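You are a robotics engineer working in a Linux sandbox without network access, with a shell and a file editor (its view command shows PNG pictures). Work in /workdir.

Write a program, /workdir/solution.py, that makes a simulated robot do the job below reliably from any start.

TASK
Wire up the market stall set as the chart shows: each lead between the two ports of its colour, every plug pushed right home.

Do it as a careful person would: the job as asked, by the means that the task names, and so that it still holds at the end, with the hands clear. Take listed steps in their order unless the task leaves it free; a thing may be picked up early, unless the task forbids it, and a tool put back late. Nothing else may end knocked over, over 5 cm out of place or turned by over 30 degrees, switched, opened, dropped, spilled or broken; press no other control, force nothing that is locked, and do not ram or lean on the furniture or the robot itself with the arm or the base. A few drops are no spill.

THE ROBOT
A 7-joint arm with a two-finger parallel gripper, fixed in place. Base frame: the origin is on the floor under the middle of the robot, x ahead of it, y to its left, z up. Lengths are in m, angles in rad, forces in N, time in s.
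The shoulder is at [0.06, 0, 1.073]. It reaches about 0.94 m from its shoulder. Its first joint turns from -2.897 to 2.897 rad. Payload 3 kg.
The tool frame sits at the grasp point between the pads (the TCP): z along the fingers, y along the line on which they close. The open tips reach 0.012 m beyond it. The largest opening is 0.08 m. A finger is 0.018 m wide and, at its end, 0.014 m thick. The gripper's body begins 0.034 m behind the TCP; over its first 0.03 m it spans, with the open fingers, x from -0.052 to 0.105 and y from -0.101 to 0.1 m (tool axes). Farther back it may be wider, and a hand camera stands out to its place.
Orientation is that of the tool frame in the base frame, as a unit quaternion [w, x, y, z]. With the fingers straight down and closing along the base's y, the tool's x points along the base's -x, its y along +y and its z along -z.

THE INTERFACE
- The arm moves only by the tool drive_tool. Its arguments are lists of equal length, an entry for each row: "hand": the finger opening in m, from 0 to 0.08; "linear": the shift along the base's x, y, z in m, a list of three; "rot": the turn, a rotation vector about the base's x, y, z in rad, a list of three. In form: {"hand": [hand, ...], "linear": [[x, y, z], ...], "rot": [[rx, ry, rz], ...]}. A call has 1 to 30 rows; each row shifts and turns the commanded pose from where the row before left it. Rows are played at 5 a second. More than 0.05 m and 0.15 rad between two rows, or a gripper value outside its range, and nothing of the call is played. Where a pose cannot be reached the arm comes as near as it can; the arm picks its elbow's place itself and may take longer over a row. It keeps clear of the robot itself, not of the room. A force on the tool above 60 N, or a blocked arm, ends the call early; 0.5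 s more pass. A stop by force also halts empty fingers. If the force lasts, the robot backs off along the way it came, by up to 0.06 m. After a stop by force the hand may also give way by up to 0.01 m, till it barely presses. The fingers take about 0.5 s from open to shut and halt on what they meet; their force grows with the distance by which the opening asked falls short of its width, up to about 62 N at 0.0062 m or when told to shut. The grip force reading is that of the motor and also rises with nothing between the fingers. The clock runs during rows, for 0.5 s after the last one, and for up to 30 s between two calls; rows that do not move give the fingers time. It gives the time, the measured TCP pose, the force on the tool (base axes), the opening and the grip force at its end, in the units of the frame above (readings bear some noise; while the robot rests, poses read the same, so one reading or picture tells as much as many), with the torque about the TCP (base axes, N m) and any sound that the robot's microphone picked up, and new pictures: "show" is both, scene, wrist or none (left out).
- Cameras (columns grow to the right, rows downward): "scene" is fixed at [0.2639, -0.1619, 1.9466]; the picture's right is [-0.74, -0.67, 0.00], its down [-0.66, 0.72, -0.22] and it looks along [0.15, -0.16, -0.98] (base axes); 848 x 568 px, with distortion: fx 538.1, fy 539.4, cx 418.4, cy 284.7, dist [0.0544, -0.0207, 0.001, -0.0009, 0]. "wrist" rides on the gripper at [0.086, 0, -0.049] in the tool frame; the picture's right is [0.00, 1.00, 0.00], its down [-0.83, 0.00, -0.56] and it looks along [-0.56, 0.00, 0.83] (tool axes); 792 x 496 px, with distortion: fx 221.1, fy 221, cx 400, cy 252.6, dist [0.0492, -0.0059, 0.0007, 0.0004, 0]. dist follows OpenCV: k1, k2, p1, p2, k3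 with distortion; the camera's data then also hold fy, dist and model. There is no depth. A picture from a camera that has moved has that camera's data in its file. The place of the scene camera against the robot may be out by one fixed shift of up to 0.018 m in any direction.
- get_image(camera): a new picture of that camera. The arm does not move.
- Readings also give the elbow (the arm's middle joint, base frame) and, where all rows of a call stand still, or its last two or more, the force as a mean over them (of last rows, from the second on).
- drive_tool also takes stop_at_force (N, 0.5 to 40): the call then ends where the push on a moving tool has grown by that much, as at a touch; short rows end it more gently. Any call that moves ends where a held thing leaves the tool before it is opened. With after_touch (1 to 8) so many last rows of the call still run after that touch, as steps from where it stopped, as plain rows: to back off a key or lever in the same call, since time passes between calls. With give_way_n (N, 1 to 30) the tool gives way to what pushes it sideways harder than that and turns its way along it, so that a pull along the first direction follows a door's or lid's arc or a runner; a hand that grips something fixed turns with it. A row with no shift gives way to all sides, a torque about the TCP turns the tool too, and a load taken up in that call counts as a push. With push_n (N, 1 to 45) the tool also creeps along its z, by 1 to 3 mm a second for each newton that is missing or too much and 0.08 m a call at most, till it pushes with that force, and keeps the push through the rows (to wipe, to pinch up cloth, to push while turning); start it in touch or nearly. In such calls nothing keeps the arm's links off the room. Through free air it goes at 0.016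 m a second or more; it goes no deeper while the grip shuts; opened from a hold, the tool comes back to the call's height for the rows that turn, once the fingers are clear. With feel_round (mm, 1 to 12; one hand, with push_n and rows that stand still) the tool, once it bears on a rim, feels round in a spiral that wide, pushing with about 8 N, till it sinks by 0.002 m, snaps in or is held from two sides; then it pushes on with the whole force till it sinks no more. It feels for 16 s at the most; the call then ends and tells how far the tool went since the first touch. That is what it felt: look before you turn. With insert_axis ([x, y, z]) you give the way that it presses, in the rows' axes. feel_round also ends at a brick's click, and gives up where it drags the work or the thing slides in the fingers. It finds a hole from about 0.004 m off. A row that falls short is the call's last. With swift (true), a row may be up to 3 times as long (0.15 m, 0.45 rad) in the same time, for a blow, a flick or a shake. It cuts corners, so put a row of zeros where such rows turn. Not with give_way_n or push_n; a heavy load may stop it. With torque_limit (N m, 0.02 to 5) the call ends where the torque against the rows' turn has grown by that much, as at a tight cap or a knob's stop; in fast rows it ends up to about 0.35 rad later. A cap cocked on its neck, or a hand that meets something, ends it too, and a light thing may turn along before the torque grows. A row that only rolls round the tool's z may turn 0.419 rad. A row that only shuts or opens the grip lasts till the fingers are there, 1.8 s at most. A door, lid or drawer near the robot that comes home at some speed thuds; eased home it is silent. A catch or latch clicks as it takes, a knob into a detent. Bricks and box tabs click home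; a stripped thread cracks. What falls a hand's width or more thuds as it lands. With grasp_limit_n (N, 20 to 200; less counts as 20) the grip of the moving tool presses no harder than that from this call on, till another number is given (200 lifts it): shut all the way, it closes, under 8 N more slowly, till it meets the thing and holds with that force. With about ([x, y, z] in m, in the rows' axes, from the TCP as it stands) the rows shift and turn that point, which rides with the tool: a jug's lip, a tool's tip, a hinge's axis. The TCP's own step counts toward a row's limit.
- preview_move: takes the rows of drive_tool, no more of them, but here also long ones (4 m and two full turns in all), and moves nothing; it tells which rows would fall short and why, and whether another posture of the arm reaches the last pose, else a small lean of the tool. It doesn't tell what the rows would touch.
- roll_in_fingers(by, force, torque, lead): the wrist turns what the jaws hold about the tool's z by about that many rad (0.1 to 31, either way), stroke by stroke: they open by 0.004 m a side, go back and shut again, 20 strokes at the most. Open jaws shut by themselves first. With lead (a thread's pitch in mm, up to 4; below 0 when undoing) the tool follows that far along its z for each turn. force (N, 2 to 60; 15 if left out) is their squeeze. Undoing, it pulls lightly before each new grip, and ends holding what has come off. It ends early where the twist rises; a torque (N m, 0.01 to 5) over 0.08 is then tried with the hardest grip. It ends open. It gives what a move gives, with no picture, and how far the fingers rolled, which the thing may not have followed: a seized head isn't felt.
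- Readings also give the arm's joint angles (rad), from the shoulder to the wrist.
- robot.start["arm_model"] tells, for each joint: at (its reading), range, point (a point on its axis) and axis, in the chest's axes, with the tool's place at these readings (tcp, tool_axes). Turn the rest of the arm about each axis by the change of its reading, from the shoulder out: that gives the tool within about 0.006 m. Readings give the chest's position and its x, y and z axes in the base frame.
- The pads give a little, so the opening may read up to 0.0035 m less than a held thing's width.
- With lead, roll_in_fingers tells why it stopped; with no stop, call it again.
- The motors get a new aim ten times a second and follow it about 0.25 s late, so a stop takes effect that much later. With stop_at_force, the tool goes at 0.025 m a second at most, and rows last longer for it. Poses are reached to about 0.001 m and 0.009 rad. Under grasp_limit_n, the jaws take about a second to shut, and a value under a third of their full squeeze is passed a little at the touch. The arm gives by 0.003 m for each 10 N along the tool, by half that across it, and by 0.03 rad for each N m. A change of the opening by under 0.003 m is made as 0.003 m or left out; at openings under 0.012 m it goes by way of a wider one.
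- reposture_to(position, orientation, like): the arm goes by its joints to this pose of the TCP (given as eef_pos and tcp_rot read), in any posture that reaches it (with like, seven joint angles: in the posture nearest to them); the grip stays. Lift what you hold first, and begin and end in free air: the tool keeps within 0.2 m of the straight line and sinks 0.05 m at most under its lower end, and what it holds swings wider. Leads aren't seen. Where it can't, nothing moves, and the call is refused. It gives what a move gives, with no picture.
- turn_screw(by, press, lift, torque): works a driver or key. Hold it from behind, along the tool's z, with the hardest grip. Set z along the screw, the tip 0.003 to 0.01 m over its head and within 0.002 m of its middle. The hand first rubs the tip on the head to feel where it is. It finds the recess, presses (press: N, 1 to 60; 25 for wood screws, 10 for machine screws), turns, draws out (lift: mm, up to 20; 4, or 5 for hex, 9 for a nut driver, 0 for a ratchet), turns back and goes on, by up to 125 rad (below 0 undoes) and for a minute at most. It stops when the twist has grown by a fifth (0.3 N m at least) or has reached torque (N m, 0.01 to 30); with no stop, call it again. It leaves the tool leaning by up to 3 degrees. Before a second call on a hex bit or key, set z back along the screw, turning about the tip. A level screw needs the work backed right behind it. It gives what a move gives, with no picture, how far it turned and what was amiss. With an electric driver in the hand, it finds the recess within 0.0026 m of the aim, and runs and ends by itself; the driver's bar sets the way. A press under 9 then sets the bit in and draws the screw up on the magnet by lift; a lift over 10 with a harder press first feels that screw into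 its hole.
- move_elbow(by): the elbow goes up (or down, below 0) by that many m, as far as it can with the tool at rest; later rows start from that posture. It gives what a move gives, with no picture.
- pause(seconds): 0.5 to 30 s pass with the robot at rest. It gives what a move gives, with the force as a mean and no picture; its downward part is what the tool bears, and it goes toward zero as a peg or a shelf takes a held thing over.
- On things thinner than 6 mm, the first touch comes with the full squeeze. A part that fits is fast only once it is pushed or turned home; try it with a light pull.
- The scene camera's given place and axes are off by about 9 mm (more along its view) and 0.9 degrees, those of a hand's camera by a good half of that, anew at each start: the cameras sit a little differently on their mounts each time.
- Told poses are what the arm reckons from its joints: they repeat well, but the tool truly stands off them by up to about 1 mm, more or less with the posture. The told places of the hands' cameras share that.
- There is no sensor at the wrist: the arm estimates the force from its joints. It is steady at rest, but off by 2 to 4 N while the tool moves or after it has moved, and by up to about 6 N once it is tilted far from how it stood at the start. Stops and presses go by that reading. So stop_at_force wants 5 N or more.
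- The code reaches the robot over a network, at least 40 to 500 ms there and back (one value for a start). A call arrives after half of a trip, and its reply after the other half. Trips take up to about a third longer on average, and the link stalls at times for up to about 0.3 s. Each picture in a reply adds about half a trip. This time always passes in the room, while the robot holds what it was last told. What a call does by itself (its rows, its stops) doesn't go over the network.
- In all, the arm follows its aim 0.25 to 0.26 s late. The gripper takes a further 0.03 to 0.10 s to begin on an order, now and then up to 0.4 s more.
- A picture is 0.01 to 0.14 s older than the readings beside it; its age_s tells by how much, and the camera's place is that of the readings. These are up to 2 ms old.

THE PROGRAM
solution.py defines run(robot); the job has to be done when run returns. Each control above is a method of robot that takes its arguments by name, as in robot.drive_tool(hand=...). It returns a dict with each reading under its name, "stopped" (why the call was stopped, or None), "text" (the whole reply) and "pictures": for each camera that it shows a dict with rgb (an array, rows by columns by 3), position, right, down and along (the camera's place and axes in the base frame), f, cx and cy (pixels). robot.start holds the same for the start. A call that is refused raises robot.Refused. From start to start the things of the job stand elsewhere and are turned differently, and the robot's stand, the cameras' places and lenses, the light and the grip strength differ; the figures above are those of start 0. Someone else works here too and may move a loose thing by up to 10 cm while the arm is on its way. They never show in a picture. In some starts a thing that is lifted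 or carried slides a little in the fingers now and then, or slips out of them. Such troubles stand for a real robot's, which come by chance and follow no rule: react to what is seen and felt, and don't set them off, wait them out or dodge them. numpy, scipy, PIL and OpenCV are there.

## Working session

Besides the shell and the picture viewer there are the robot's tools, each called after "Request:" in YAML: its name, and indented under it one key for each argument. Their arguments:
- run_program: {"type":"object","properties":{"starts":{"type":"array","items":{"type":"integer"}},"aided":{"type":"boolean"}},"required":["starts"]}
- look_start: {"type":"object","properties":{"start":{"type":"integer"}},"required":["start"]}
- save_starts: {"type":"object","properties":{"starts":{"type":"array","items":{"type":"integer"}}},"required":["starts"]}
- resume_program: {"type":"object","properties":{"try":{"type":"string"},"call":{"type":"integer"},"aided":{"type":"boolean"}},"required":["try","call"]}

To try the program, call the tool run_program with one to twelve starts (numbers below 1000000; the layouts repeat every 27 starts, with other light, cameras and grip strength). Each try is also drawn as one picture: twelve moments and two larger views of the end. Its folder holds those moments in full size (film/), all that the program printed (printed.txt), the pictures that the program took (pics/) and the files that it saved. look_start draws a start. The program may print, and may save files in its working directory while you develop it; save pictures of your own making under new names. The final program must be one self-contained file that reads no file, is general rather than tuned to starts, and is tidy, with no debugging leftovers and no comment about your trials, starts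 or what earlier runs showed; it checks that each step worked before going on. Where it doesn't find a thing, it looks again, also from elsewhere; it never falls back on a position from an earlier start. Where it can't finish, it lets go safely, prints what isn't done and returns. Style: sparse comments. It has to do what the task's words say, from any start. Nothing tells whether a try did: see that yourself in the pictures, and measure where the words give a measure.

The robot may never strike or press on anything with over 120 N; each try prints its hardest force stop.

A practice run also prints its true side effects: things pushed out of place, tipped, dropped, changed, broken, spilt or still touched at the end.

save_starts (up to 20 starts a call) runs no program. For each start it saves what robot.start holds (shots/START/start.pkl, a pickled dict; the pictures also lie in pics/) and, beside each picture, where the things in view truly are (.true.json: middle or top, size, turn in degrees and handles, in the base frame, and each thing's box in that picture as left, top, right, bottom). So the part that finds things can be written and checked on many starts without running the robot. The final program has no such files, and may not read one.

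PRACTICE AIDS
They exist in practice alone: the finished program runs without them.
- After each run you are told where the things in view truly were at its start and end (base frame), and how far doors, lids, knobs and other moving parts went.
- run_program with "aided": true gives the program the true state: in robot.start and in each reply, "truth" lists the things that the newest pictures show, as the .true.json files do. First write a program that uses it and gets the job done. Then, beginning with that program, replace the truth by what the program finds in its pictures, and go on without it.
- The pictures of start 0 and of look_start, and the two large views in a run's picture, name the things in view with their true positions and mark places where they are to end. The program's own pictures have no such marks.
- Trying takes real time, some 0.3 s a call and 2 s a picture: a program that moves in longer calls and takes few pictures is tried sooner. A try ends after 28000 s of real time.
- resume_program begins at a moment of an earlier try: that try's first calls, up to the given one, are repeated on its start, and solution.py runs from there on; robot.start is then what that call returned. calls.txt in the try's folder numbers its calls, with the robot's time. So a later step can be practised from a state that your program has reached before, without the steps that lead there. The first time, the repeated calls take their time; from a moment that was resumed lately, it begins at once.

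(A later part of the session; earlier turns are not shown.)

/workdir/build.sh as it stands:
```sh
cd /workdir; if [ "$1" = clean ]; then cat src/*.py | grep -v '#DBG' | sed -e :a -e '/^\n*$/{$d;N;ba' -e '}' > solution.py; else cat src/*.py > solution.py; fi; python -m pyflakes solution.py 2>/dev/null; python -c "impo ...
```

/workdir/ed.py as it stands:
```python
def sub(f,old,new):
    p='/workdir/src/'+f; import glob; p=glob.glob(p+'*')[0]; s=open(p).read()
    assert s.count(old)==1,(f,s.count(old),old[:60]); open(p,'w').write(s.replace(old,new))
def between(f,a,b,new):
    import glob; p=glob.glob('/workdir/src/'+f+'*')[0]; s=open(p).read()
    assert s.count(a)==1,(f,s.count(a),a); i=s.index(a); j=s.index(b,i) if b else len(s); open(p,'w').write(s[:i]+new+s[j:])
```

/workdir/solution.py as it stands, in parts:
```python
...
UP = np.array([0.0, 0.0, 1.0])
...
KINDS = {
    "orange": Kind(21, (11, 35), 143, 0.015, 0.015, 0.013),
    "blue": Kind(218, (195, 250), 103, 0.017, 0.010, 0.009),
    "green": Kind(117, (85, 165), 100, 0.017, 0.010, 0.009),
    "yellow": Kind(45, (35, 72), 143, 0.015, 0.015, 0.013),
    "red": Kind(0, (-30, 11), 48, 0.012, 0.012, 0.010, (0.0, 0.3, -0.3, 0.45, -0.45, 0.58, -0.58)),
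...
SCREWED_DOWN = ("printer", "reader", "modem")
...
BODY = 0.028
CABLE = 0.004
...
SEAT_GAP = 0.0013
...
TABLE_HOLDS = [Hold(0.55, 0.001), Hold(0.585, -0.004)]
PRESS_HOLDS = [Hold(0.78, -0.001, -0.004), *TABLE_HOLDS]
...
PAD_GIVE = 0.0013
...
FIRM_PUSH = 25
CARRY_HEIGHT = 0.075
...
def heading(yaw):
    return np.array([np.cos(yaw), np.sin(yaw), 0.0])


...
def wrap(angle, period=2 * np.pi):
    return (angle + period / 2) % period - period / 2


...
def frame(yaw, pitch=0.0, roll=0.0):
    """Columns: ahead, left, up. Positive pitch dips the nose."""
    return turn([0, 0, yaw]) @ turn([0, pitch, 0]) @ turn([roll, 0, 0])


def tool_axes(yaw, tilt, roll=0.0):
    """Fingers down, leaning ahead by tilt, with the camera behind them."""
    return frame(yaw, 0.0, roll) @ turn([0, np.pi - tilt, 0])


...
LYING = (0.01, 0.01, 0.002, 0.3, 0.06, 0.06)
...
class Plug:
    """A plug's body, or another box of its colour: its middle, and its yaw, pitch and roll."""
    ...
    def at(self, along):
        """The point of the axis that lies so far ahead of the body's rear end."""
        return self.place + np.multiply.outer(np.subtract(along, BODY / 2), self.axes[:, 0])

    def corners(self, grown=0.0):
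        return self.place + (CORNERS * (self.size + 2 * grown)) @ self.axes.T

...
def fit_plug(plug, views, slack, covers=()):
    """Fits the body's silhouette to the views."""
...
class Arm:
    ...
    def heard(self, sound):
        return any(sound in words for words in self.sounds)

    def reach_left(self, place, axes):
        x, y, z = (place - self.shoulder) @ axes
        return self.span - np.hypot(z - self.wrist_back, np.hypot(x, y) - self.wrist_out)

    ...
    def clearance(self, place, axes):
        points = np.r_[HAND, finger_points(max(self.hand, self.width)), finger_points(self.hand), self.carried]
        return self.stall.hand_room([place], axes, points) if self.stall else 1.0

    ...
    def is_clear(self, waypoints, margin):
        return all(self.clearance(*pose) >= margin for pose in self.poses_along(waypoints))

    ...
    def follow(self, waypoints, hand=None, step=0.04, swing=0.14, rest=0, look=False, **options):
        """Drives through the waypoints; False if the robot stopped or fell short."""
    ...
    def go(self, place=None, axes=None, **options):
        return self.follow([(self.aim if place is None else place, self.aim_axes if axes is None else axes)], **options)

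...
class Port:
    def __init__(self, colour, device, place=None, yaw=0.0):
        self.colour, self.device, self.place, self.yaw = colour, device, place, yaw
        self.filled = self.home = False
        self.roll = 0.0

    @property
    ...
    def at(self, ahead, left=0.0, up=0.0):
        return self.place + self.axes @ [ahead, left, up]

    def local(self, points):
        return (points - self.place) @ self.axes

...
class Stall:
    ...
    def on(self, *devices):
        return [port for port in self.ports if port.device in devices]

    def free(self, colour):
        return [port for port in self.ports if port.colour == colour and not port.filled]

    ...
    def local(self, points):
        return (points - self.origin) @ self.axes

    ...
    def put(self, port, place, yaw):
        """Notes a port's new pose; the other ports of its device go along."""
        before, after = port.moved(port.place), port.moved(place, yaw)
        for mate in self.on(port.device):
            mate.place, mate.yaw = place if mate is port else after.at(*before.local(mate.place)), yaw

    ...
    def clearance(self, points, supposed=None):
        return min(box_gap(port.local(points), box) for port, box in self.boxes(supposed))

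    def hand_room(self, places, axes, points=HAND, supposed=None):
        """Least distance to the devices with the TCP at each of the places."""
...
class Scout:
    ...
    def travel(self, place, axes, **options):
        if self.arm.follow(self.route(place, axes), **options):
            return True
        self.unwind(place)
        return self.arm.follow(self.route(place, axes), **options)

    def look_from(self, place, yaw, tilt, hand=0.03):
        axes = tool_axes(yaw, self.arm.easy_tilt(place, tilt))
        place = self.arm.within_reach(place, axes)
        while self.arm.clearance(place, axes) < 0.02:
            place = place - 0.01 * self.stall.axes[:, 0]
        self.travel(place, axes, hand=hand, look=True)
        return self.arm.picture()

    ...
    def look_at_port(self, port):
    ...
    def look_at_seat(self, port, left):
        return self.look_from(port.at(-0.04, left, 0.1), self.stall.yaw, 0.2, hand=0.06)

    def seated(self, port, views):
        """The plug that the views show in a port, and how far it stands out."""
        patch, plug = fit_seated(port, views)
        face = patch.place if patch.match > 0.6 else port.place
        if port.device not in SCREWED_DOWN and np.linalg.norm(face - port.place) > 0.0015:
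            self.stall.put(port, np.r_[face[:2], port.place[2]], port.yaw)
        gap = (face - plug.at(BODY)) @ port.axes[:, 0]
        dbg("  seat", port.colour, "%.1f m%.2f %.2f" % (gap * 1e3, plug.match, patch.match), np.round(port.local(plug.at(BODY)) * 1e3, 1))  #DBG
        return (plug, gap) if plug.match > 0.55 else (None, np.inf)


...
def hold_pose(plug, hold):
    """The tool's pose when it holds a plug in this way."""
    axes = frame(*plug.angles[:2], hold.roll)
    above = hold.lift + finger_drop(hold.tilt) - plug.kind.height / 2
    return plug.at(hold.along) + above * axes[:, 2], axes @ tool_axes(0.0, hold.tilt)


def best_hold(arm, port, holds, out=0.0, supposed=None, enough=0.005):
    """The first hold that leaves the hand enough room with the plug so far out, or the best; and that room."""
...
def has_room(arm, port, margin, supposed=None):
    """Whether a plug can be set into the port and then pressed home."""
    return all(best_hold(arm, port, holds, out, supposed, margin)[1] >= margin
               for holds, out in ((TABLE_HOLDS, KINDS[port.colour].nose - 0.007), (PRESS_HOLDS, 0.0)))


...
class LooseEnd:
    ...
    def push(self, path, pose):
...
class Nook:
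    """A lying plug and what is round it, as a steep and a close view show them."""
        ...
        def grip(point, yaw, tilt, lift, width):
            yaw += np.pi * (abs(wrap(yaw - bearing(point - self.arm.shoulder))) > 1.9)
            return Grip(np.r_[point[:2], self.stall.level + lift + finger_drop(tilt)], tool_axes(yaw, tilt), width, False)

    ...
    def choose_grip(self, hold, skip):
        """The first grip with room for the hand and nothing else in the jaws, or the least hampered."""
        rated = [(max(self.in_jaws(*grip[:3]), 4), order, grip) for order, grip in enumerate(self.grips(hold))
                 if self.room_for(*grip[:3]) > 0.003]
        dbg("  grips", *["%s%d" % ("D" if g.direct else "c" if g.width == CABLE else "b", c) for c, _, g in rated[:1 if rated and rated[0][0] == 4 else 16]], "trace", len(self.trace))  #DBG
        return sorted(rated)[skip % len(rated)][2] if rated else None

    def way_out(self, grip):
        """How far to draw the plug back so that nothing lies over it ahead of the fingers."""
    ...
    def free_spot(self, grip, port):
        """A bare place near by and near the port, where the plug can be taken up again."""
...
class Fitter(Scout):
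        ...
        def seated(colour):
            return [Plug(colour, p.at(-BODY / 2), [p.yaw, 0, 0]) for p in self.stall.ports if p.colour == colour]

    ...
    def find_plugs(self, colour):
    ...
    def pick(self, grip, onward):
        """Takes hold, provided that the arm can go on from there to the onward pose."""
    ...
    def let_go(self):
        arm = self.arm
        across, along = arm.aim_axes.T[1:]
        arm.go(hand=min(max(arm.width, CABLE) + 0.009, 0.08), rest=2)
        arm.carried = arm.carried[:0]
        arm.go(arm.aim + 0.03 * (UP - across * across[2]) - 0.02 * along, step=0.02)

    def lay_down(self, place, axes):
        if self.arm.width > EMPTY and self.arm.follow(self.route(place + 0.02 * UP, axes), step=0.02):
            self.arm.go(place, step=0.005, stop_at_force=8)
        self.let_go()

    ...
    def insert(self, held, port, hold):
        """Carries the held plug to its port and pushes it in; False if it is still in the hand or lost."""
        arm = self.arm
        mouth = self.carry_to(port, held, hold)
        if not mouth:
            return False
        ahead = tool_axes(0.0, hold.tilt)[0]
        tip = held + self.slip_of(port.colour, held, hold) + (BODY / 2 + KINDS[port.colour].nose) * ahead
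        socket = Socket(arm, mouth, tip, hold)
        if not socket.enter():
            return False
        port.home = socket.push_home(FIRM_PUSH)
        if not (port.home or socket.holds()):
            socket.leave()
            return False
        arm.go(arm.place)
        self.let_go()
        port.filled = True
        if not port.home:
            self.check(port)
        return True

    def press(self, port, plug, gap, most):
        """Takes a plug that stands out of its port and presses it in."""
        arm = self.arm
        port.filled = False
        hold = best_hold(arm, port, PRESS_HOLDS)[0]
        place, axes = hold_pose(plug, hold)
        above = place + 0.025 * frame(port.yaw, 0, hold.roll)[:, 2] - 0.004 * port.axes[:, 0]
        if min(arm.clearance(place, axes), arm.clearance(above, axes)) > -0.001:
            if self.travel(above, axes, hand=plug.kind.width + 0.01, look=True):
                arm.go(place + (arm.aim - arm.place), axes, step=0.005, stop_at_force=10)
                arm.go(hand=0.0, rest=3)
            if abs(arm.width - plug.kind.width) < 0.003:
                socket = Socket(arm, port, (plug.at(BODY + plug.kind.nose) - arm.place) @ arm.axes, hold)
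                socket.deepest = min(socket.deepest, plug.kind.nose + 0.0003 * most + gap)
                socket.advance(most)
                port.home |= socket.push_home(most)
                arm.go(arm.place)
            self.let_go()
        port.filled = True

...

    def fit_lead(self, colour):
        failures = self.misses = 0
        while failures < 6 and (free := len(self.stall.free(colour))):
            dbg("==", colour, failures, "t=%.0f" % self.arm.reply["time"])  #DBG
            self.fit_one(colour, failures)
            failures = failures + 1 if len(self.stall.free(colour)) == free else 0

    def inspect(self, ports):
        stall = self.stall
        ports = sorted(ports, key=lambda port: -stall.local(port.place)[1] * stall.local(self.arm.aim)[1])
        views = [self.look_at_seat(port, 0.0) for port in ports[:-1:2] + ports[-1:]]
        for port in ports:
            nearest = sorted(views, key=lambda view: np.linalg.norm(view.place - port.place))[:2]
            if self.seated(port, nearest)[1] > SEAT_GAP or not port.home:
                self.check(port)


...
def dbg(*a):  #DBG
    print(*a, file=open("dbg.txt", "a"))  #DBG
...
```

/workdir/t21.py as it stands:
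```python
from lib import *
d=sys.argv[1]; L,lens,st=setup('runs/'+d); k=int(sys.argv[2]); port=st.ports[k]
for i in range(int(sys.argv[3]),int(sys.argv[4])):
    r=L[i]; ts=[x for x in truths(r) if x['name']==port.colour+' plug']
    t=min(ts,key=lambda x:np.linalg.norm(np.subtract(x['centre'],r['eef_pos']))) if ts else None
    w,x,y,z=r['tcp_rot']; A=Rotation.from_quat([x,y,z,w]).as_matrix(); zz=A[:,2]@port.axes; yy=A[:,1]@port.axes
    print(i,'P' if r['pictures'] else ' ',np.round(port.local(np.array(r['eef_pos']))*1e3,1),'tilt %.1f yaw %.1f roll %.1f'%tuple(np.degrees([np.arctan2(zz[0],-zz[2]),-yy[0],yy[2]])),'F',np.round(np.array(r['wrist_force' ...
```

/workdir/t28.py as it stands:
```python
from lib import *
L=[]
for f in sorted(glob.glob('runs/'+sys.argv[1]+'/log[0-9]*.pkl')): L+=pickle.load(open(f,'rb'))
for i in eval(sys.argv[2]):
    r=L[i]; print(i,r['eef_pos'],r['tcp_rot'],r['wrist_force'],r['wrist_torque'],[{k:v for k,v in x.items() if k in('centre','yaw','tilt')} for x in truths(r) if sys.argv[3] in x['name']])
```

```bash
cd /workdir && python sum.py 025_start4 | grep -E "^#[0-9]+ r"; python sum.py 021_start2 | grep -E "^#[0-9]+ r";  python sum.py 025_start5 | cut -c1-150; python t21.py 025_start4 8 46 58 | cut -c1-30,50-72,95-; python t28.py 025_start4 "[60,70,80,90,100,222,224,226]" "red plug" | sed 's/ .*\[{/ {/'
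```

```text
#18 r0.>9 (-226,-253|-38,2)  h(2.0 m0.7) 0.0:6 0.0:12 0.7:3 2.3:6 3.4:7 4.3:11 7.7:11*
#38 r0.>8 (-159,-186|59,0)  DRAW47 0.9:3 1.5:7 2.7:9 3.4:13 4.7:18 7.3:18*
#18 r0.>9 push battery 0.03 -0.45 -0.105 10.410112 !STOP128@21 L L
#24 r1.>9 (-95,-285|25,1)  nosight !STOP82@31 FAIL SHIFTb [ -88. -360.] touch L L
#38 r2.>9 (-76,-360|2,1)  nosight !STOP78@45 FAIL SHIFTb [ -88. -385.] L L
#52 r3.>8 (-124,-196|46,2)  DRAW49 1.2:3 2.0:4 3.2:6 4.2:11 7.0:10*
#69 r0.>9 (-70,-387|-9,2)  1.8:2 2.9:4 3.9:5 5.6:9 6.5:15 8.9:15 10.5:19*
#18 r0.>9 push battery 0.03 -0.45 -0.099 9.8438611 !STOP108@20 L L
#24 r1.>9 (-96,-194|6,2)  1.1:2 2.1:4 3.7:6 4.9:9 8.0:7* 9.0:9
#41 r0.>8 (-105,-107|26,2)  -0.7:4 0.3:8 2.2:7 4.2:7* 5.0:7
#57 y0.>5 (-136,-65|5,2)  1.0:-1 3.3:0 4.6:5 7.5:4 8.4:7 9.5:13 13.4:7* 13.7:13
#76 y0 !REACH@76 !REACH@77 UNW.>7 (-138,-280|-70,4) D43/D25 DRAW31 SHIFTb [-117. -180.]
#89 y1.>7 (-108,-176|-46,1)  1.9:-0 3.5:0 6.0:1 7.9:3 9.2:8 12.2:6* 13.2:8
#107 g0.>6 (-70,62|11,2)  1.1:2 2.0:4 2.6:8 3.6:9 5.0:14 7.1:13 9.2:16*
#125 g0.>4 (-85,145|47,2)  h(1.8 m0.7) 0.8:2 2.0:4 3.4:6 4.5:9 7.4:8 8.9:12*
#142 o0.>0 (-174,303|-10,2)  1.5:1 3.1:0 5.6:3 8.2:3 9.2:4 11.9:5 14.3:6* 14.4:10
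#161 o0.>1 (-180,221|-70,2)  DRAW42 1.7:1 2.8:4 3.6:5 6.8:4 7.7:7 8.8:11 13.1:10* 13.1:14
#181 b0.>2 (-155,141|12,3)  1.1:2 2.2:3 3.4:5 4.4:10 8.4:6* 8.9:8
#198 b0.>3 (-128,58|-49,2) D61/b69 DRAW53 SHIFTc [-167.  135.]
#206 b1.>3 (-160,98|-53,2)  DRAW46 1.0:2 1.9:3 2.7:7 3.9:7 5.1:12 9.0:9* 9.1:12
#225 i0 So0.1 So-0.0 Sb0.5 Sb0.4 Sg0.5 Sy0.2 Sg-0.4 Sy-0.2 Sr0.3 Sr0.5(m0.65 0.97) END oobbgygyrr 483.4 232
46   [-40.3  -0.2  10.6] tilt 0.3 F [-1. -3. -1.] T [109 45.1 ([-27.9, 0.7, -1.0], 1, 0) 
47   [-36.5   0.3  10.8] tilt 0.3 F [-4. -3. -2.] T [ 45.3 ([-24.9, 1.1, -0.0], 1, 0) 
48   [-35.8  -0.2  10.7] tilt 0.3 F [-8. -3. -1.] T [ 45.5 ([-23.8, 0.2, -0.0], 1, 0) 
49   [-34.6  -0.7  11.1] tilt 0.3 F [-10.  -3.  -1.] 0.0109 45.0 ([-22.7, -0.7, -0.0], 1, 0) 
50   [-33.9  -0.8  10.9] tilt 0.3 F [-14.  -3.   0.] 109 45.1 ([-21.7, -0.6, -0.0], 1, 0) 
51   [-32.5  -0.9  11.1] tilt 0.3 F [-19.  -2.   0.] 109 45.0 ([-20.7, -0.5, -0.0], 1, -1) 
52   [-29.9  -0.8  11. ] tilt 0.3 F [-19.  -2.  -0.] 0.0109 44.6 ([-17.7, -0.1, -0.0], 1, -1) snap
53   [-30.   -0.8  10.8] tilt .3 F [-2. -1. -2.] T [ 09 44.8 ([-17.7, -0.1, -0.0], 1, 0) 
54   [-30.   -0.8  10.8] tilt .3 F [-2. -2. -1.] T [ 98 0.2 ([-17.7, -0.1, -0.0], 1, 0) 
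55   [-40.   -0.2  58.2] tilt .3 F [-2. -1. -2.] T [-98 0.1 ([-17.7, -0.1, -0.0], 1, 0) 
56 P [-97.4 179.1  75.6] tilt .3 F [-1. -1. -1.] T [ 99 0.1 ([-17.7, -0.1, -0.0], 1, 0) 
57 P [-98.9 221.2  37.6] tilt 0.0 F [-0. -3.  0.] T [ 0.1 ([-17.7, -0.1, -0.0], 1, 0) 
60 {'centre': [0.642, -0.19, 0.784], 'yaw': -96.0, 'tilt': 90}, {'centre': [0.632, -0.29, 0.783], 'yaw': -86.0, 'tilt': 91}]
70 {'centre': [0.642, -0.19, 0.784], 'yaw': -96.0, 'tilt': 90}, {'centre': [0.632, -0.29, 0.783], 'yaw': -86.0, 'tilt': 91}]
80 {'centre': [0.642, -0.19, 0.784], 'yaw': -96.0, 'tilt': 90}, {'centre': [0.632, -0.29, 0.783], 'yaw': -86.0, 'tilt': 91}]
90 {'centre': [0.642, -0.19, 0.784], 'yaw': -96.0, 'tilt': 90}, {'centre': [0.632, -0.29, 0.783], 'yaw': -86.0, 'tilt': 91}]
100 {'centre': [0.642, -0.19, 0.784], 'yaw': -96.0, 'tilt': 90}, {'centre': [0.632, -0.29, 0.783], 'yaw': -86.0, 'tilt': 91}]
222 {'centre': [0.642, -0.19, 0.784], 'yaw': -96.0, 'tilt': 90}, {'centre': [0.632, -0.29, 0.783], 'yaw': -86.0, 'tilt': 91}]
224 {'centre': [0.642, -0.19, 0.784], 'yaw': -96.0, 'tilt': 90}, {'centre': [0.632, -0.29, 0.783], 'yaw': -86.0, 'tilt': 91}]
226 {'centre': [0.642, -0.19, 0.784], 'yaw': -96.0, 'tilt': 90}, {'centre': [0.632, -0.29, 0.783], 'yaw': -86.0, 'tilt': 91}]
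```

```bash
cd /workdir && cat > src/70_socket.py <<'E'
# ---------------------------------------------------------------- pushing in

class Socket:
    """Works a held plug into a port. Depths are those of the plug's tip behind the port's face."""

    def __init__(self, arm, mouth, held_tip, hold):
        self.arm, self.mouth, self.held_tip, self.hold = arm, mouth, held_tip, hold
        self.nose, self.width = KINDS[mouth.colour].nose, arm.width
        self.trim, self.rest_force = np.zeros(3), np.clip(arm.force, -3, 3)
        self.depth, self.peak = self.tip[0], 0.0
        arm.sounds.clear()
        self.deepest = 0.003
        for depth in np.arange(0.003, self.nose + 0.015, 0.0005):
            place, axes = self.pose(min(depth, self.nose))
            if arm.stall.hand_room([place], axes) < 0.0005 or arm.reach_left(*self.pose(depth)) < 0.0005:
                break
            self.deepest = depth

    def pose(self, depth, yaw=0.0, pitch=0.0):
        axes = tool_axes(self.mouth.yaw + yaw, self.hold.tilt - pitch, self.hold.roll)
        return self.mouth.at(*(self.trim + [depth, 0, 0])) - axes @ self.held_tip, axes

    @property
    def tip(self):
        return self.mouth.local(self.arm.place + self.arm.axes @ self.held_tip)

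    @property
    def load(self):
        """The hand's force on the port: inward, left and up."""
        return (self.rest_force - self.arm.force) @ self.mouth.axes

    @property
    def snapped(self):
        return self.arm.heard("snap")

    def move(self, depth, yaw=0.0, pitch=0.0, step=0.003):
        self.depth = min(depth, self.deepest)
        done = self.arm.go(*self.pose(self.depth, yaw, pitch), step=step, swing=0.025)
        self.peak = max(self.peak, self.load[0] * (self.tip[0] > 0.002))
        dbg("      d=%.1f" % (depth * 1e3), np.round(self.tip * 1e3, 1), *np.round(self.load, 1), self.arm.reply.get("heard") or "")  #DBG
        return done and abs(self.arm.width - self.width) < 0.0015

    def give_way(self):
        self.trim[1:] -= 0.00012 * (self.load[1:] - np.clip(self.load[1:], -3, 3))

    def line_up(self):
        for depth in np.arange(-0.016, -0.14, -0.015):
            way = [self.pose(depth), self.pose(-0.016), self.pose(-0.008)]
            if self.arm.is_clear(way, 0.001):
                return self.arm.follow(way, step=0.01, swing=0.1)
        return False

    def advance(self, most):
        """Pushes on in small steps, up to the next snap; the farther in the tip is, the harder it may push."""
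        snapped = self.snapped
        while self.snapped == snapped and self.depth < self.deepest and self.tip[0] < self.nose + 0.003:
            spare = np.clip(8 + 5000 * self.tip[0], 8, most) - self.load[0]
            inside = self.tip[0] > 0.003
            if inside:
                self.give_way()
            if spare < 0 or not self.move(max(self.depth, 0) + (np.clip(0.0003 * spare, 0.001, 0.0026) if inside else 0.0017)):
                break

    def enter(self):
        """Eases the tip past the rim and on; where it meets the rim, it tries a little to each side."""
        if not self.line_up():
            return False
        self.trim += 0.8 * np.clip([-0.008, 0, 0] - self.tip, -0.002, 0.002)
        for left, up in 0.002 * np.array([(0, 0), (0, 1), (0, -1), (1, 0), (-1, 0)]):
            centred = self.trim.copy()
            self.trim += [0, left, up]
            if not self.move(-0.003):
                break
            self.trim += 0.7 * np.clip([-0.003, left, up] - self.tip, -0.001, 0.001)
            self.rest_force = np.clip(self.arm.force, -6, 6)
            self.advance(FIRM_PUSH)
            if self.snapped or self.tip[0] > 0.003:
                return True
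            self.move(-0.005)
            self.trim = centred
        self.leave()
        return False

    def leave(self):
        self.move(-0.025, step=0.005)

    def push_home(self, most):
        """Pushes till the plug snaps in, rocking it a little if it binds, and then on to its stop."""
        for yaw, pitch in ((0, -0.07), (0, 0.045), (0.035, 0), (-0.035, 0), (0, 0)):
            if self.snapped or self.load[0] < 8:
                break
            self.give_way()
            further = 0.0002 * np.clip(most - self.load[0], 0, 10) * (self.tip[0] < self.nose + 0.005)
            self.move(self.depth + further, yaw, pitch)
        if self.snapped:
            self.advance(min(self.peak + 10, 1.3 * FIRM_PUSH))
        return self.snapped

    def holds(self):
        """Whether the socket keeps the plug from following the hand to either side."""
        depth, places = self.tip[0] - 0.001, []
        for side in (0.0015, -0.003, 0.0015):
            self.trim[1] += side
            self.move(depth)
            places.append(self.tip[1])
        return places[0] - places[1] < 0.0018


E
python - <<'E'
from ed import *
sub('50','''        self.filled = self.home = False
        self.roll = 0.0
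''','''        self.vacate()

    def vacate(self):
        self.filled = self.snapped = self.pressed = self.home = False
        self.roll = 0.0

    @property
    def allowed_gap(self):
        """The more surely a plug was felt to be home, the less weight has a small gap in the pictures."""
        return SEAT_GAP * (3 if self.snapped and self.pressed else 1)
''')
sub('60','''        if port.device not in SCREWED_DOWN and np.linalg.norm(face - port.place) > 0.0015:
            self.stall.put(port, np.r_[face[:2], port.place[2]], port.yaw)
''','''        if port.device not in SCREWED_DOWN and np.linalg.norm(face - port.place) > 0.0015:
            lone = len(self.stall.on(port.device)) == 1
            self.stall.put(port, np.r_[face[:2], port.place[2]], patch.yaw if lone else port.yaw)
''')
sub('75','''        port.home = socket.push_home(FIRM_PUSH)
        if not (port.home or socket.holds()):
            socket.leave()
            return False
        arm.go(arm.place)
        self.let_go()
        port.filled = True
        if not port.home:
''','''        port.home = port.snapped = socket.push_home(FIRM_PUSH)
        if not (port.home or socket.holds()):
            socket.leave()
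            return False
        arm.go(arm.place)
        self.let_go()
        port.filled, port.roll = True, hold.roll
        if not port.home:
''')
between('75','    def press(self, port, plug, gap, most):','    def fit_lead','''    def press(self, port, plug, most):
        """Takes a plug that stands out of its port and presses it in."""
        arm = self.arm
        port.filled = False
        hold = best_hold(arm, port, PRESS_HOLDS)[0]
        place, axes = hold_pose(plug, hold)
        above = place + 0.025 * frame(port.yaw, 0, hold.roll)[:, 2] - 0.004 * port.axes[:, 0]
        if min(arm.clearance(place, axes), arm.clearance(above, axes)) > -0.001:
            if self.travel(above, axes, hand=plug.kind.width + 0.01, look=True):
                arm.go(place + (arm.aim - arm.place), axes, step=0.005, stop_at_force=10)
                arm.go(hand=0.0, rest=3)
            if abs(arm.width - plug.kind.width) < 0.003:
                socket = Socket(arm, port, (plug.at(BODY + plug.kind.nose) - arm.place) @ arm.axes, hold)
                socket.advance(most)
                port.snapped = port.snapped or socket.push_home(most)
                port.pressed, port.roll = socket.peak > 8, hold.roll
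                arm.go(arm.place)
            self.let_go()
        port.filled = True

    def check(self, port):
        """Looks closely at a port, and presses home a plug that stands out of it."""
        for most in (FIRM_PUSH, FIRM_PUSH, 1.3 * FIRM_PUSH, None):
            plug, gap = self.seated(port, [self.look_at_seat(port, left) for left in (0.06, -0.06)])
            if plug is None:
                return port.vacate()
            port.filled, port.home = True, gap < port.allowed_gap and (port.snapped or not most)
            if port.home or not most:
                return None
            if not self.make_room(port, 0.0):
                self.press(port, plug, most)

    def make_room(self, port, margin):
        return port.colour in self.ends and not has_room(self.arm, port, margin) and self.ends[port.colour].make_room()

    def look_closely(self, plug, insist):
        stall = self.stall
        if np.linalg.norm(plug.place - self.steep_view.place) > 0.24:
            self.steep_view = self.look_from(plug.place + stall.axes @ [-0.015, -0.045, 0.11], stall.yaw, 0.05)
        yaw = stall.yaw + np.clip(wrap(plug.yaw - stall.yaw), -1.4, 1.4)
        close_view = self.look_from(plug.at(0) + (CARRY_HEIGHT - 0.005) * UP, yaw, 0.5, hand=0.04)
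        if insist or fit_plug(plug, [close_view], LYING).match > 0.25:
            return Nook(self, plug, [self.steep_view, close_view])
        return None

    def fit_one(self, colour, failures):
        """One go at one plug of a lead."""
        plugs = self.find_plugs(colour)
        moves = self.moves(plugs, self.stall.free(colour)) if plugs else []
        for plug, port in moves[::-1 if failures // 3 % 2 else 1]:
            dbg("  port", self.stall.ports.index(port))  #DBG
            if failures < 2 and self.make_room(port, 0.003):
                return
            nook = self.look_closely(plug, insist=failures % 2)
            if nook is None:
                return
            hold = best_hold(self.arm, port, TABLE_HOLDS)[0]
            if grip := nook.choose_grip(hold, self.misses):
                self.handle(plug, port, nook, hold, grip)
                return

    def handle(self, plug, port, nook, hold, grip):
        """Takes a plug into its port, or else to where it can be taken better."""
        arm = self.arm
        before_port = hold_pose(Plug(port.colour, port.at(-0.035), [port.yaw, 0, 0]), hold)
        onward = before_port if grip.direct else nook.free_spot(grip, port)
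        if not self.pick(grip, onward):
            self.misses += 1
            return
        self.misses = 0
        held = (nook.plug.place - arm.place) @ arm.axes * [1, 0, 1]
        arm.carried = (np.r_[nook.plug.corners(), [nook.plug.at(BODY + plug.kind.nose)]] - arm.place) @ arm.axes
        if back := nook.way_out(grip):
            dbg("  DRAW%.0f" % (back * 1e3))  #DBG
            arm.go(arm.aim + 0.002 * UP - back * heading(nook.plug.yaw), step=0.008, stop_at_force=12)
        if grip.direct and abs(arm.width + PAD_GIVE - grip.width) < 0.001:
            if self.insert(held, port, hold):
                self.lying.remove(plug)
                return
            dbg("  FAIL")  #DBG
        place, axes = nook.free_spot(grip, port) if grip.direct else onward
        dbg("  SHIFT" + ("c" if grip.width == CABLE else "b"), np.round(self.stall.local(place)[:2] * 1e3))  #DBG
        self.lay_down(place, axes)
        plug.place = place + axes @ grip.axes.T @ (plug.place - grip.place)
        if grip.direct and port.device not in SCREWED_DOWN:
            self.look_at_port(port)

''')
sub('75','''            if self.seated(port, nearest)[1] > SEAT_GAP or not port.home:''','''            if self.seated(port, nearest)[1] > port.allowed_gap or not port.home:''')
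E
sh build.sh; python -m pyflakes solution.py; wc -l solution.py
```

```text
1834 solution.py
1834 solution.py
python3.13: No module named pyflakes
```

```bash
cd /workdir && python - <<'E'
from ed import *
sub('75','''                port.snapped = port.snapped or socket.push_home(most)
''','''                if socket.snapped or not port.snapped:
                    port.snapped = socket.push_home(most)
''')
E
sh build.sh; python -c "import ast;ast.parse(open('solution.py').read())"; cat > lint.py <<'E'
import ast,builtins,re,sys
s=open('solution.py').read(); t=ast.parse(s)
defs={n.name for n in ast.walk(t) if isinstance(n,(ast.FunctionDef,ast.ClassDef))}|{n.id for n in ast.walk(t) if isinstance(n,ast.Name) and isinstance(n.ctx,ast.Store)}|{a.arg for n in ast.walk(t) if isinstance(n,ast.arguments) for a in n.args+n.kwonlyargs+[x for x in (n.vararg,n.kwarg) if x]}|{(a.asname or a.name) for n in ast.walk(t) if isinstance(n,(ast.Import,ast.ImportFrom)) for a in n.names}|{n.name for n in ast.walk(t) if isinstance(n,ast.ExceptHandler)}
used={n.id for n in ast.walk(t) if isinstance(n,ast.Name) and isinstance(n.ctx,ast.Load)}; attrs={n.attr for n in ast.walk(t) if isinstance(n,ast.Attribute) and isinstance(n.ctx,ast.Load)}
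print('undefined',used-defs-set(dir(builtins))); print('unused',defs-used-attrs-{'run','__init__','_',None})
print('unread attrs',{n.attr for n in ast.walk(t) if isinstance(n,ast.Attribute) and isinstance(n.ctx,ast.Store)}-attrs)
import symtable
G={x.get_name() for x in symtable.symtable(s,'s','exec').get_symbols() if x.is_assigned() or x.is_imported()}|set(dir(builtins))
def walk(tb):
    for x in tb.get_symbols():
        if x.is_global() and x.get_name() not in G: print('global?',tb.get_name(),x.get_name())
        if tb.get_type()=='function' and x.is_local() and not x.is_referenced() and x.get_name() not in('_','self','.0') and not any(x.get_name() in [y.get_name() for y in c.get_symbols()] for c in tb.get_children()): print('unused local',tb.get_name(),x.get_name())
    for c in tb.get_children(): walk(c)
walk(symtable.symtable(s,'s','exec'))
print('long lines',sum(len(l)>125 and '#DBG' not in l for l in s.splitlines()))
E
python lint.py
```

```text
1835 solution.py
undefined set()
unused set()
unread attrs {'grown', 'off', 'score'}
unused local lead_pixels bare
unused local misfit corners
unused local spot_plugs uv
unused local trace_cable sag
unused local hand_points half
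unused local on devices
unused local free colour
unused local outline low
unused local outline high
unused local next_lead harm
unused local next_lead seated
unused local harm cable
unused local seated colour
unused local dbg_move options
unused local dbg_start arm
long lines 3
```

Request:
run_program:
  starts: [10,7,2,1,3,6,9,12]
  aided: true

```text
start 10: the program ran to its end; ended at 498 s after 290 calls; force stops 0; side effects: none; picture: runs/030_start10/film.png
truly, at the start (base frame, m): orange lead middle [0.515, 0.455, 0.74]; orange plug middle [0.641, 0.467, 0.745], turned -105.0 degrees; orange plug middle [0.62, 0.383, 0.745], turned -105.0 degrees; blue lead middle [0.511, 0.202, 0.74]; blue plug middle [0.613, 0.276, 0.742], turned -74.0 degrees; blue plug middle [0.637, 0.193, 0.742], turned -74.0 degrees; green lead middle [0.478, 0.063, 0.74]; green plug middle [0.588, 0.124, 0.742], turned -81.0 degrees; green plug middle [0.601, 0.039, 0.742], turned -81.0 degrees; yellow lead middle [0.467, -0.161, 0.74]; yellow plug middle [0.585, -0.135, 0.745], turned -99.0 degrees; yellow plug middle [0.572, -0.22, 0.745], turned -99.0 degrees; red lead middle [0.301, -0.07, 0.737]; red plug middle [0.426, -0.085, 0.743], turned -116.0 degrees; red plug middle [0.386, -0.162, 0.743], turned -117.0 degrees
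truly, at the end (base frame, m): orange lead middle [0.588, 0.397, 0.756]; orange plug middle [0.723, 0.44, 0.777], turned -88.0 degrees; orange plug middle [0.684, 0.316, 0.777], turned -98.0 degrees; blue lead middle [0.551, 0.22, 0.757]; blue plug middle [0.673, 0.257, 0.777], turned -98.0 degrees; blue plug middle [0.657, 0.143, 0.777], turned -99.0 degrees; green lead middle [0.525, 0.01, 0.756]; green plug middle [0.649, 0.084, 0.777], turned -98.0 degrees; green plug middle [0.623, -0.094, 0.777], turned -98.0 degrees; yellow lead middle [0.522, -0.073, 0.758]; yellow plug middle [0.642, 0.024, 0.777], turned -98.0 degrees; yellow plug middle [0.61, -0.199, 0.777], turned -98.0 degrees; red lead middle [0.464, -0.278, 0.757]; red plug middle [0.6, -0.258, 0.777], turned -97.0 degrees; red plug middle [0.553, -0.347, 0.777], turned -100.0 degrees; battery pack middle [0.659, -0.406, 0.821], turned -100.0 degrees

start 7: the program ran to its end; ended at 1543 s after 638 calls; force stops 1, the hardest at 60 N; side effects: stall drawer was pushed out of place; picture: runs/030_start7/film.png
truly, at the start (base frame, m): orange lead middle [0.673, 0.229, 0.734]; orange plug middle [0.805, 0.24, 0.738], turned -105.0 degrees; orange plug middle [0.772, 0.159, 0.738], turned -101.0 degrees; blue lead middle [0.638, 0.146, 0.735]; blue plug middle [0.756, 0.099, 0.735], turned -132.0 degrees; blue plug middle [0.697, 0.037, 0.736], turned -131.0 degrees; green lead middle [0.595, 0.077, 0.733]; green plug middle [0.678, -0.017, 0.735], turned -159.0 degrees; green plug middle [0.598, -0.048, 0.735], turned -159.0 degrees; yellow lead middle [0.421, -0.128, 0.733]; yellow plug middle [0.539, -0.173, 0.738], turned -131.0 degrees; yellow plug middle [0.484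, -0.239, 0.738], turned -134.0 degrees; red lead middle [0.402, -0.15, 0.734]; red plug middle [0.512, -0.206, 0.736], turned -134.0 degrees; red plug middle [0.453, -0.268, 0.736], turned -137.0 degrees
truly, at the end (base frame, m): orange lead middle [0.487, -0.103, 0.74]; orange plug middle [0.64, -0.112, 0.771], turned 2.0 degrees; orange plug middle [0.353, -0.054, 0.629], turned 45.0 degrees; blue lead middle [0.719, -0.081, 0.771]; blue plug middle [0.837, 0.011, 0.77], turned -120.0 degrees; blue plug middle [0.772, -0.084, 0.77], turned -121.0 degrees; green lead middle [0.589, -0.154, 0.748]; green plug middle [0.739, -0.132, 0.769], turned -125.0 degrees; green plug middle [0.635, -0.279, 0.77], turned -125.0 degrees; yellow lead middle [0.552, -0.213, 0.748]; yellow plug middle [0.706, -0.183, 0.77], turned -124.0 degrees; yellow plug middle [0.577, -0.367, 0.77], turned -125.0 degrees; red lead middle [0.448, -0.421, 0.75]; red plug middle [0.54, -0.415, 0.771], turned -122.0 degrees; red plug middle [0.558, -0.521, 0.77], turned -137.0 degrees; battery pack middle [0.608, -0.632, 0.814], turned -137.0 degrees
Not done: no plug is home in the drawer's orange port.
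Not done: no plug is home in the printer's orange port.
Not done: no plug is home in the till's green port.

start 2: the program ran to its end; ended at 498 s after 297 calls; force stops 4, the hardest at 60 N; side effects: none; picture: runs/030_start2/film.png
truly, at the start (base frame, m): orange lead middle [0.576, 0.464, 0.749]; orange plug middle [0.703, 0.462, 0.754], turned -111.0 degrees; orange plug middle [0.673, 0.381, 0.754], turned -111.0 degrees; blue lead middle [0.534, 0.227, 0.749]; blue plug middle [0.634, 0.304, 0.751], turned -72.0 degrees; blue plug middle [0.66, 0.222, 0.751], turned -72.0 degrees; green lead middle [0.557, 0.046, 0.749]; green plug middle [0.669, 0.105, 0.751], turned -82.0 degrees; green plug middle [0.68, 0.02, 0.751], turned -82.0 degrees; yellow lead middle [0.572, -0.078, 0.749]; yellow plug middle [0.695, -0.046, 0.754], turned -95.0 degrees; yellow plug middle [0.687, -0.132, 0.754], turned -95.0 degrees; red lead middle [0.507, -0.255, 0.749]; red plug middle [0.605, -0.175, 0.752], turned -71.0 degrees; red plug middle [0.633, -0.257, 0.752], turned -71.0 degrees
truly, at the end (base frame, m): orange lead middle [0.649, 0.4, 0.765]; orange plug middle [0.752, 0.471, 0.786], turned -91.0 degrees; orange plug middle [0.778, 0.331, 0.786], turned -95.0 degrees; blue lead middle [0.649, 0.23, 0.767]; blue plug middle [0.77, 0.272, 0.786], turned -96.0 degrees; blue plug middle [0.758, 0.158, 0.786], turned -96.0 degrees; green lead middle [0.631, 0.021, 0.765]; green plug middle [0.751, 0.098, 0.786], turned -96.0 degrees; green plug middle [0.732, -0.081, 0.786], turned -96.0 degrees; yellow lead middle [0.63, -0.053, 0.767]; yellow plug middle [0.747, 0.039, 0.786], turned -98.0 degrees; yellow plug middle [0.723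, -0.186, 0.786], turned -97.0 degrees; red lead middle [0.623, -0.301, 0.765]; red plug middle [0.714, -0.245, 0.786], turned -95.0 degrees; red plug middle [0.76, -0.346, 0.786], turned -100.0 degrees; battery pack middle [0.865, -0.406, 0.83], turned -100.0 degrees

start 1: the program ran to its end; ended at 464 s after 257 calls; force stops 0; side effects: none; picture: runs/030_start1/film.png
truly, at the start (base frame, m): orange lead middle [0.633, 0.212, 0.745]; orange plug middle [0.722, 0.142, 0.75], turned -133.0 degrees; orange plug middle [0.664, 0.079, 0.75], turned -133.0 degrees; blue lead middle [0.48, 0.114, 0.745]; blue plug middle [0.602, 0.143, 0.747], turned -96.0 degrees; blue plug middle [0.593, 0.058, 0.747], turned -96.0 degrees; green lead middle [0.531, 0.025, 0.749]; green plug middle [0.655, 0.003, 0.747], turned -122.0 degrees; green plug middle [0.61, -0.07, 0.747], turned -122.0 degrees; yellow lead middle [0.361, -0.14, 0.745]; yellow plug middle [0.5, -0.123, 0.75], turned -103.0 degrees; yellow plug middle [0.454, -0.211, 0.75], turned -97.0 degrees; red lead middle [0.295, -0.229, 0.746]; red plug middle [0.411, -0.178, 0.748], turned -84.0 degrees; red plug middle [0.415, -0.262, 0.748], turned -87.0 degrees
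truly, at the end (base frame, m): orange lead middle [0.727, 0.249, 0.762]; orange plug middle [0.84, 0.226, 0.782], turned -116.0 degrees; orange plug middle [0.783, 0.114, 0.783], turned -121.0 degrees; blue lead middle [0.624, 0.083, 0.762]; blue plug middle [0.751, 0.063, 0.782], turned -121.0 degrees; blue plug middle [0.69, -0.028, 0.782], turned -125.0 degrees; green lead middle [0.529, -0.094, 0.764]; green plug middle [0.656, -0.077, 0.782], turned -124.0 degrees; green plug middle [0.57, -0.242, 0.782], turned -122.0 degrees; yellow lead middle [0.479, -0.177, 0.76]; yellow plug middle [0.624, -0.128, 0.782], turned -124.0 degrees; yellow plug middle [0.519, -0.334, 0.782], turned -121.0 degrees; red lead middle [0.363, -0.363, 0.762]; red plug middle [0.487, -0.385, 0.783], turned -121.0 degrees; red plug middle [0.435, -0.467, 0.782], turned -132.0 degrees; battery pack middle [0.493, -0.573, 0.826], turned -132.0 degrees

start 3: the program ran to its end; ended at 445 s after 274 calls; force stops 1, the hardest at 60 N; side effects: none; picture: runs/030_start3/film.png
truly, at the start (base frame, m): orange lead middle [0.38, 0.268, 0.733]; orange plug middle [0.492, 0.33, 0.739], turned -81.0 degrees; orange plug middle [0.505, 0.245, 0.739], turned -81.0 degrees; blue lead middle [0.465, 0.239, 0.734]; blue plug middle [0.577, 0.296, 0.736], turned -83.0 degrees; blue plug middle [0.587, 0.21, 0.736], turned -83.0 degrees; green lead middle [0.417, -0.021, 0.736]; green plug middle [0.502, 0.069, 0.736], turned -64.0 degrees; green plug middle [0.544, -0.007, 0.737], turned -67.0 degrees; yellow lead middle [0.413, -0.045, 0.734]; yellow plug middle [0.542, -0.077, 0.739], turned -125.0 degrees; yellow plug middle [0.483, -0.142, 0.739], turned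 -117.0 degrees; red lead middle [0.402, -0.179, 0.734]; red plug middle [0.525, -0.205, 0.737], turned -122.0 degrees; red plug middle [0.479, -0.278, 0.737], turned -122.0 degrees
truly, at the end (base frame, m): orange lead middle [0.602, 0.376, 0.751]; orange plug middle [0.73, 0.415, 0.771], turned -101.0 degrees; orange plug middle [0.701, 0.283, 0.772], turned -104.0 degrees; blue lead middle [0.561, 0.195, 0.751]; blue plug middle [0.685, 0.225, 0.771], turned -104.0 degrees; blue plug middle [0.661, 0.114, 0.771], turned -104.0 degrees; green lead middle [0.516, -0.004, 0.75]; green plug middle [0.647, 0.055, 0.771], turned -104.0 degrees; green plug middle [0.601, -0.12, 0.771], turned -104.0 degrees; yellow lead middle [0.503, -0.083, 0.752]; yellow plug middle [0.635, -0.003, 0.771], turned -104.0 degrees; yellow plug middle [0.578, -0.222, 0.771], turned -104.0 degrees; red lead middle [0.432, -0.291, 0.751]; red plug middle [0.562, -0.28, 0.771], turned -104.0 degrees; red plug middle [0.525, -0.366, 0.771], turned -108.0 degrees; battery pack middle [0.622, -0.438, 0.815], turned -108.0 degrees

start 6: the program ran to its end; ended at 475 s after 246 calls; force stops 0; side effects: none; picture: runs/030_start6/film.png
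truly, at the start (base frame, m): orange lead middle [0.562, 0.506, 0.742]; orange plug middle [0.688, 0.495, 0.747], turned -115.0 degrees; orange plug middle [0.652, 0.417, 0.747], turned -115.0 degrees; blue lead middle [0.462, 0.345, 0.742]; blue plug middle [0.585, 0.321, 0.744], turned -121.0 degrees; blue plug middle [0.541, 0.247, 0.744], turned -121.0 degrees; green lead middle [0.446, 0.197, 0.742]; green plug middle [0.571, 0.18, 0.744], turned -118.0 degrees; green plug middle [0.53, 0.104, 0.744], turned -118.0 degrees; yellow lead middle [0.481, -0.031, 0.742]; yellow plug middle [0.603, 0.005, 0.747], turned -94.0 degrees; yellow plug middle [0.598, -0.081, 0.747], turned -94.0 degrees; red lead middle [0.33, -0.198, 0.741]; red plug middle [0.428, -0.12, 0.745], turned -72.0 degrees; red plug middle [0.456, -0.202, 0.745], turned -72.0 degrees; stall till middle [0.783, 0.114, 0.868], turned -99.0 degrees
truly, at the end (base frame, m): orange lead middle [0.626, 0.452, 0.758]; orange plug middle [0.763, 0.486, 0.779], turned -99.0 degrees; orange plug middle [0.716, 0.362, 0.779], turned -99.0 degrees; blue lead middle [0.585, 0.266, 0.759]; blue plug middle [0.705, 0.303, 0.779], turned -99.0 degrees; blue plug middle [0.692, 0.192, 0.779], turned -100.0 degrees; green lead middle [0.557, 0.059, 0.759]; green plug middle [0.682, 0.132, 0.779], turned -100.0 degrees; green plug middle [0.652, -0.048, 0.779], turned -99.0 degrees; yellow lead middle [0.549, -0.023, 0.757]; yellow plug middle [0.674, 0.073, 0.779], turned -99.0 degrees; yellow plug middle [0.638, -0.152, 0.779], turned -99.0 degrees; red lead middle [0.515, -0.254, 0.758]; red plug middle [0.627, -0.211, 0.779], turned -99.0 degrees; red plug middle [0.632, -0.323, 0.779], turned -105.0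 degrees; battery pack middle [0.732, -0.392, 0.823], turned -105.0 degrees

start 9: the program ran to its end; ended at 479 s after 283 calls; force stops 0; side effects: none; picture: runs/030_start9/film.png
truly, at the start (base frame, m): orange lead middle [0.461, 0.445, 0.75]; orange plug middle [0.568, 0.514, 0.754], turned -77.0 degrees; orange plug middle [0.588, 0.43, 0.754], turned -77.0 degrees; blue lead middle [0.429, 0.294, 0.749]; blue plug middle [0.551, 0.327, 0.752], turned -95.0 degrees; blue plug middle [0.544, 0.242, 0.752], turned -95.0 degrees; green lead middle [0.437, 0.088, 0.75]; green plug middle [0.519, 0.184, 0.752], turned -60.0 degrees; green plug middle [0.561, 0.109, 0.752], turned -62.0 degrees; yellow lead middle [0.45, 0.026, 0.751]; yellow plug middle [0.577, 0.043, 0.754], turned -102.0 degrees; yellow plug middle [0.557, -0.041, 0.754], turned -103.0 degrees; red lead middle [0.416, -0.161, 0.75]; red plug middle [0.542, -0.169, 0.753], turned -113.0 degrees; red plug middle [0.508, -0.248, 0.753], turned -113.0 degrees; stall till middle [0.77, 0.161, 0.876], turned -96.0 degrees
truly, at the end (base frame, m): orange lead middle [0.524, 0.468, 0.765]; orange plug middle [0.631, 0.545, 0.787], turned -88.0 degrees; orange plug middle [0.649, 0.405, 0.787], turned -91.0 degrees; blue lead middle [0.544, 0.283, 0.767]; blue plug middle [0.647, 0.345, 0.787], turned -90.0 degrees; blue plug middle [0.672, 0.232, 0.787], turned -96.0 degrees; green lead middle [0.545, 0.09, 0.765]; green plug middle [0.665, 0.172, 0.787], turned -94.0 degrees; green plug middle [0.646, -0.01, 0.786], turned -91.0 degrees; yellow lead middle [0.547, 0.006, 0.767]; yellow plug middle [0.661, 0.112, 0.787], turned -96.0 degrees; yellow plug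 middle [0.647, -0.115, 0.787], turned -91.0 degrees; red lead middle [0.535, -0.241, 0.766]; red plug middle [0.645, -0.175, 0.787], turned -90.0 degrees; red plug middle [0.653, -0.279, 0.787], turned -76.0 degrees; stall till middle [0.77, 0.161, 0.876], turned -96.0 degrees

start 12: the program ran to its end; ended at 475 s after 294 calls; force stops 0; side effects: none; picture: runs/030_start12/film.png
truly, at the start (base frame, m): orange lead middle [0.286, 0.646, 0.752]; orange plug middle [0.405, 0.692, 0.756], turned -89.0 degrees; orange plug middle [0.407, 0.606, 0.756], turned -89.0 degrees; blue lead middle [0.345, 0.531, 0.751]; blue plug middle [0.471, 0.536, 0.754], turned -108.0 degrees; blue plug middle [0.445, 0.454, 0.754], turned -108.0 degrees; green lead middle [0.39, 0.37, 0.751]; green plug middle [0.516, 0.371, 0.754], turned -110.0 degrees; green plug middle [0.487, 0.29, 0.754], turned -110.0 degrees; yellow lead middle [0.394, 0.098, 0.752]; yellow plug middle [0.476, 0.196, 0.756], turned -59.0 degrees; yellow plug middle [0.519, 0.122, 0.756], turned -59.0 degrees; red lead middle [0.42, -0.068, 0.752]; red plug middle [0.532, -0.01, 0.755], turned -82.0 degrees; red plug middle [0.543, -0.095, 0.755], turned -82.0 degrees
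truly, at the end (base frame, m): orange lead middle [0.381, 0.592, 0.767]; orange plug middle [0.463, 0.681, 0.789], turned -80.0 degrees; orange plug middle [0.523, 0.564, 0.789], turned -80.0 degrees; blue lead middle [0.431, 0.424, 0.768]; blue plug middle [0.532, 0.504, 0.789], turned -79.0 degrees; blue plug middle [0.555, 0.392, 0.789], turned -79.0 degrees; green lead middle [0.473, 0.224, 0.769]; green plug middle [0.566, 0.333, 0.789], turned -79.0 degrees; green plug middle [0.599, 0.156, 0.789], turned -80.0 degrees; yellow lead middle [0.494, 0.143, 0.767]; yellow plug middle [0.579, 0.274, 0.789], turned -79.0 degrees; yellow plug middle [0.621, 0.053, 0.789], turned -79.0 degrees; red lead middle [0.536, -0.087, 0.768]; red plug middle [0.631, -0.007, 0.789], turned -79.0 degrees; red plug middle [0.663, -0.105, 0.789], turned -68.0 degrees; battery pack middle [0.784, -0.099, 0.833], turned -68.0 degrees
```

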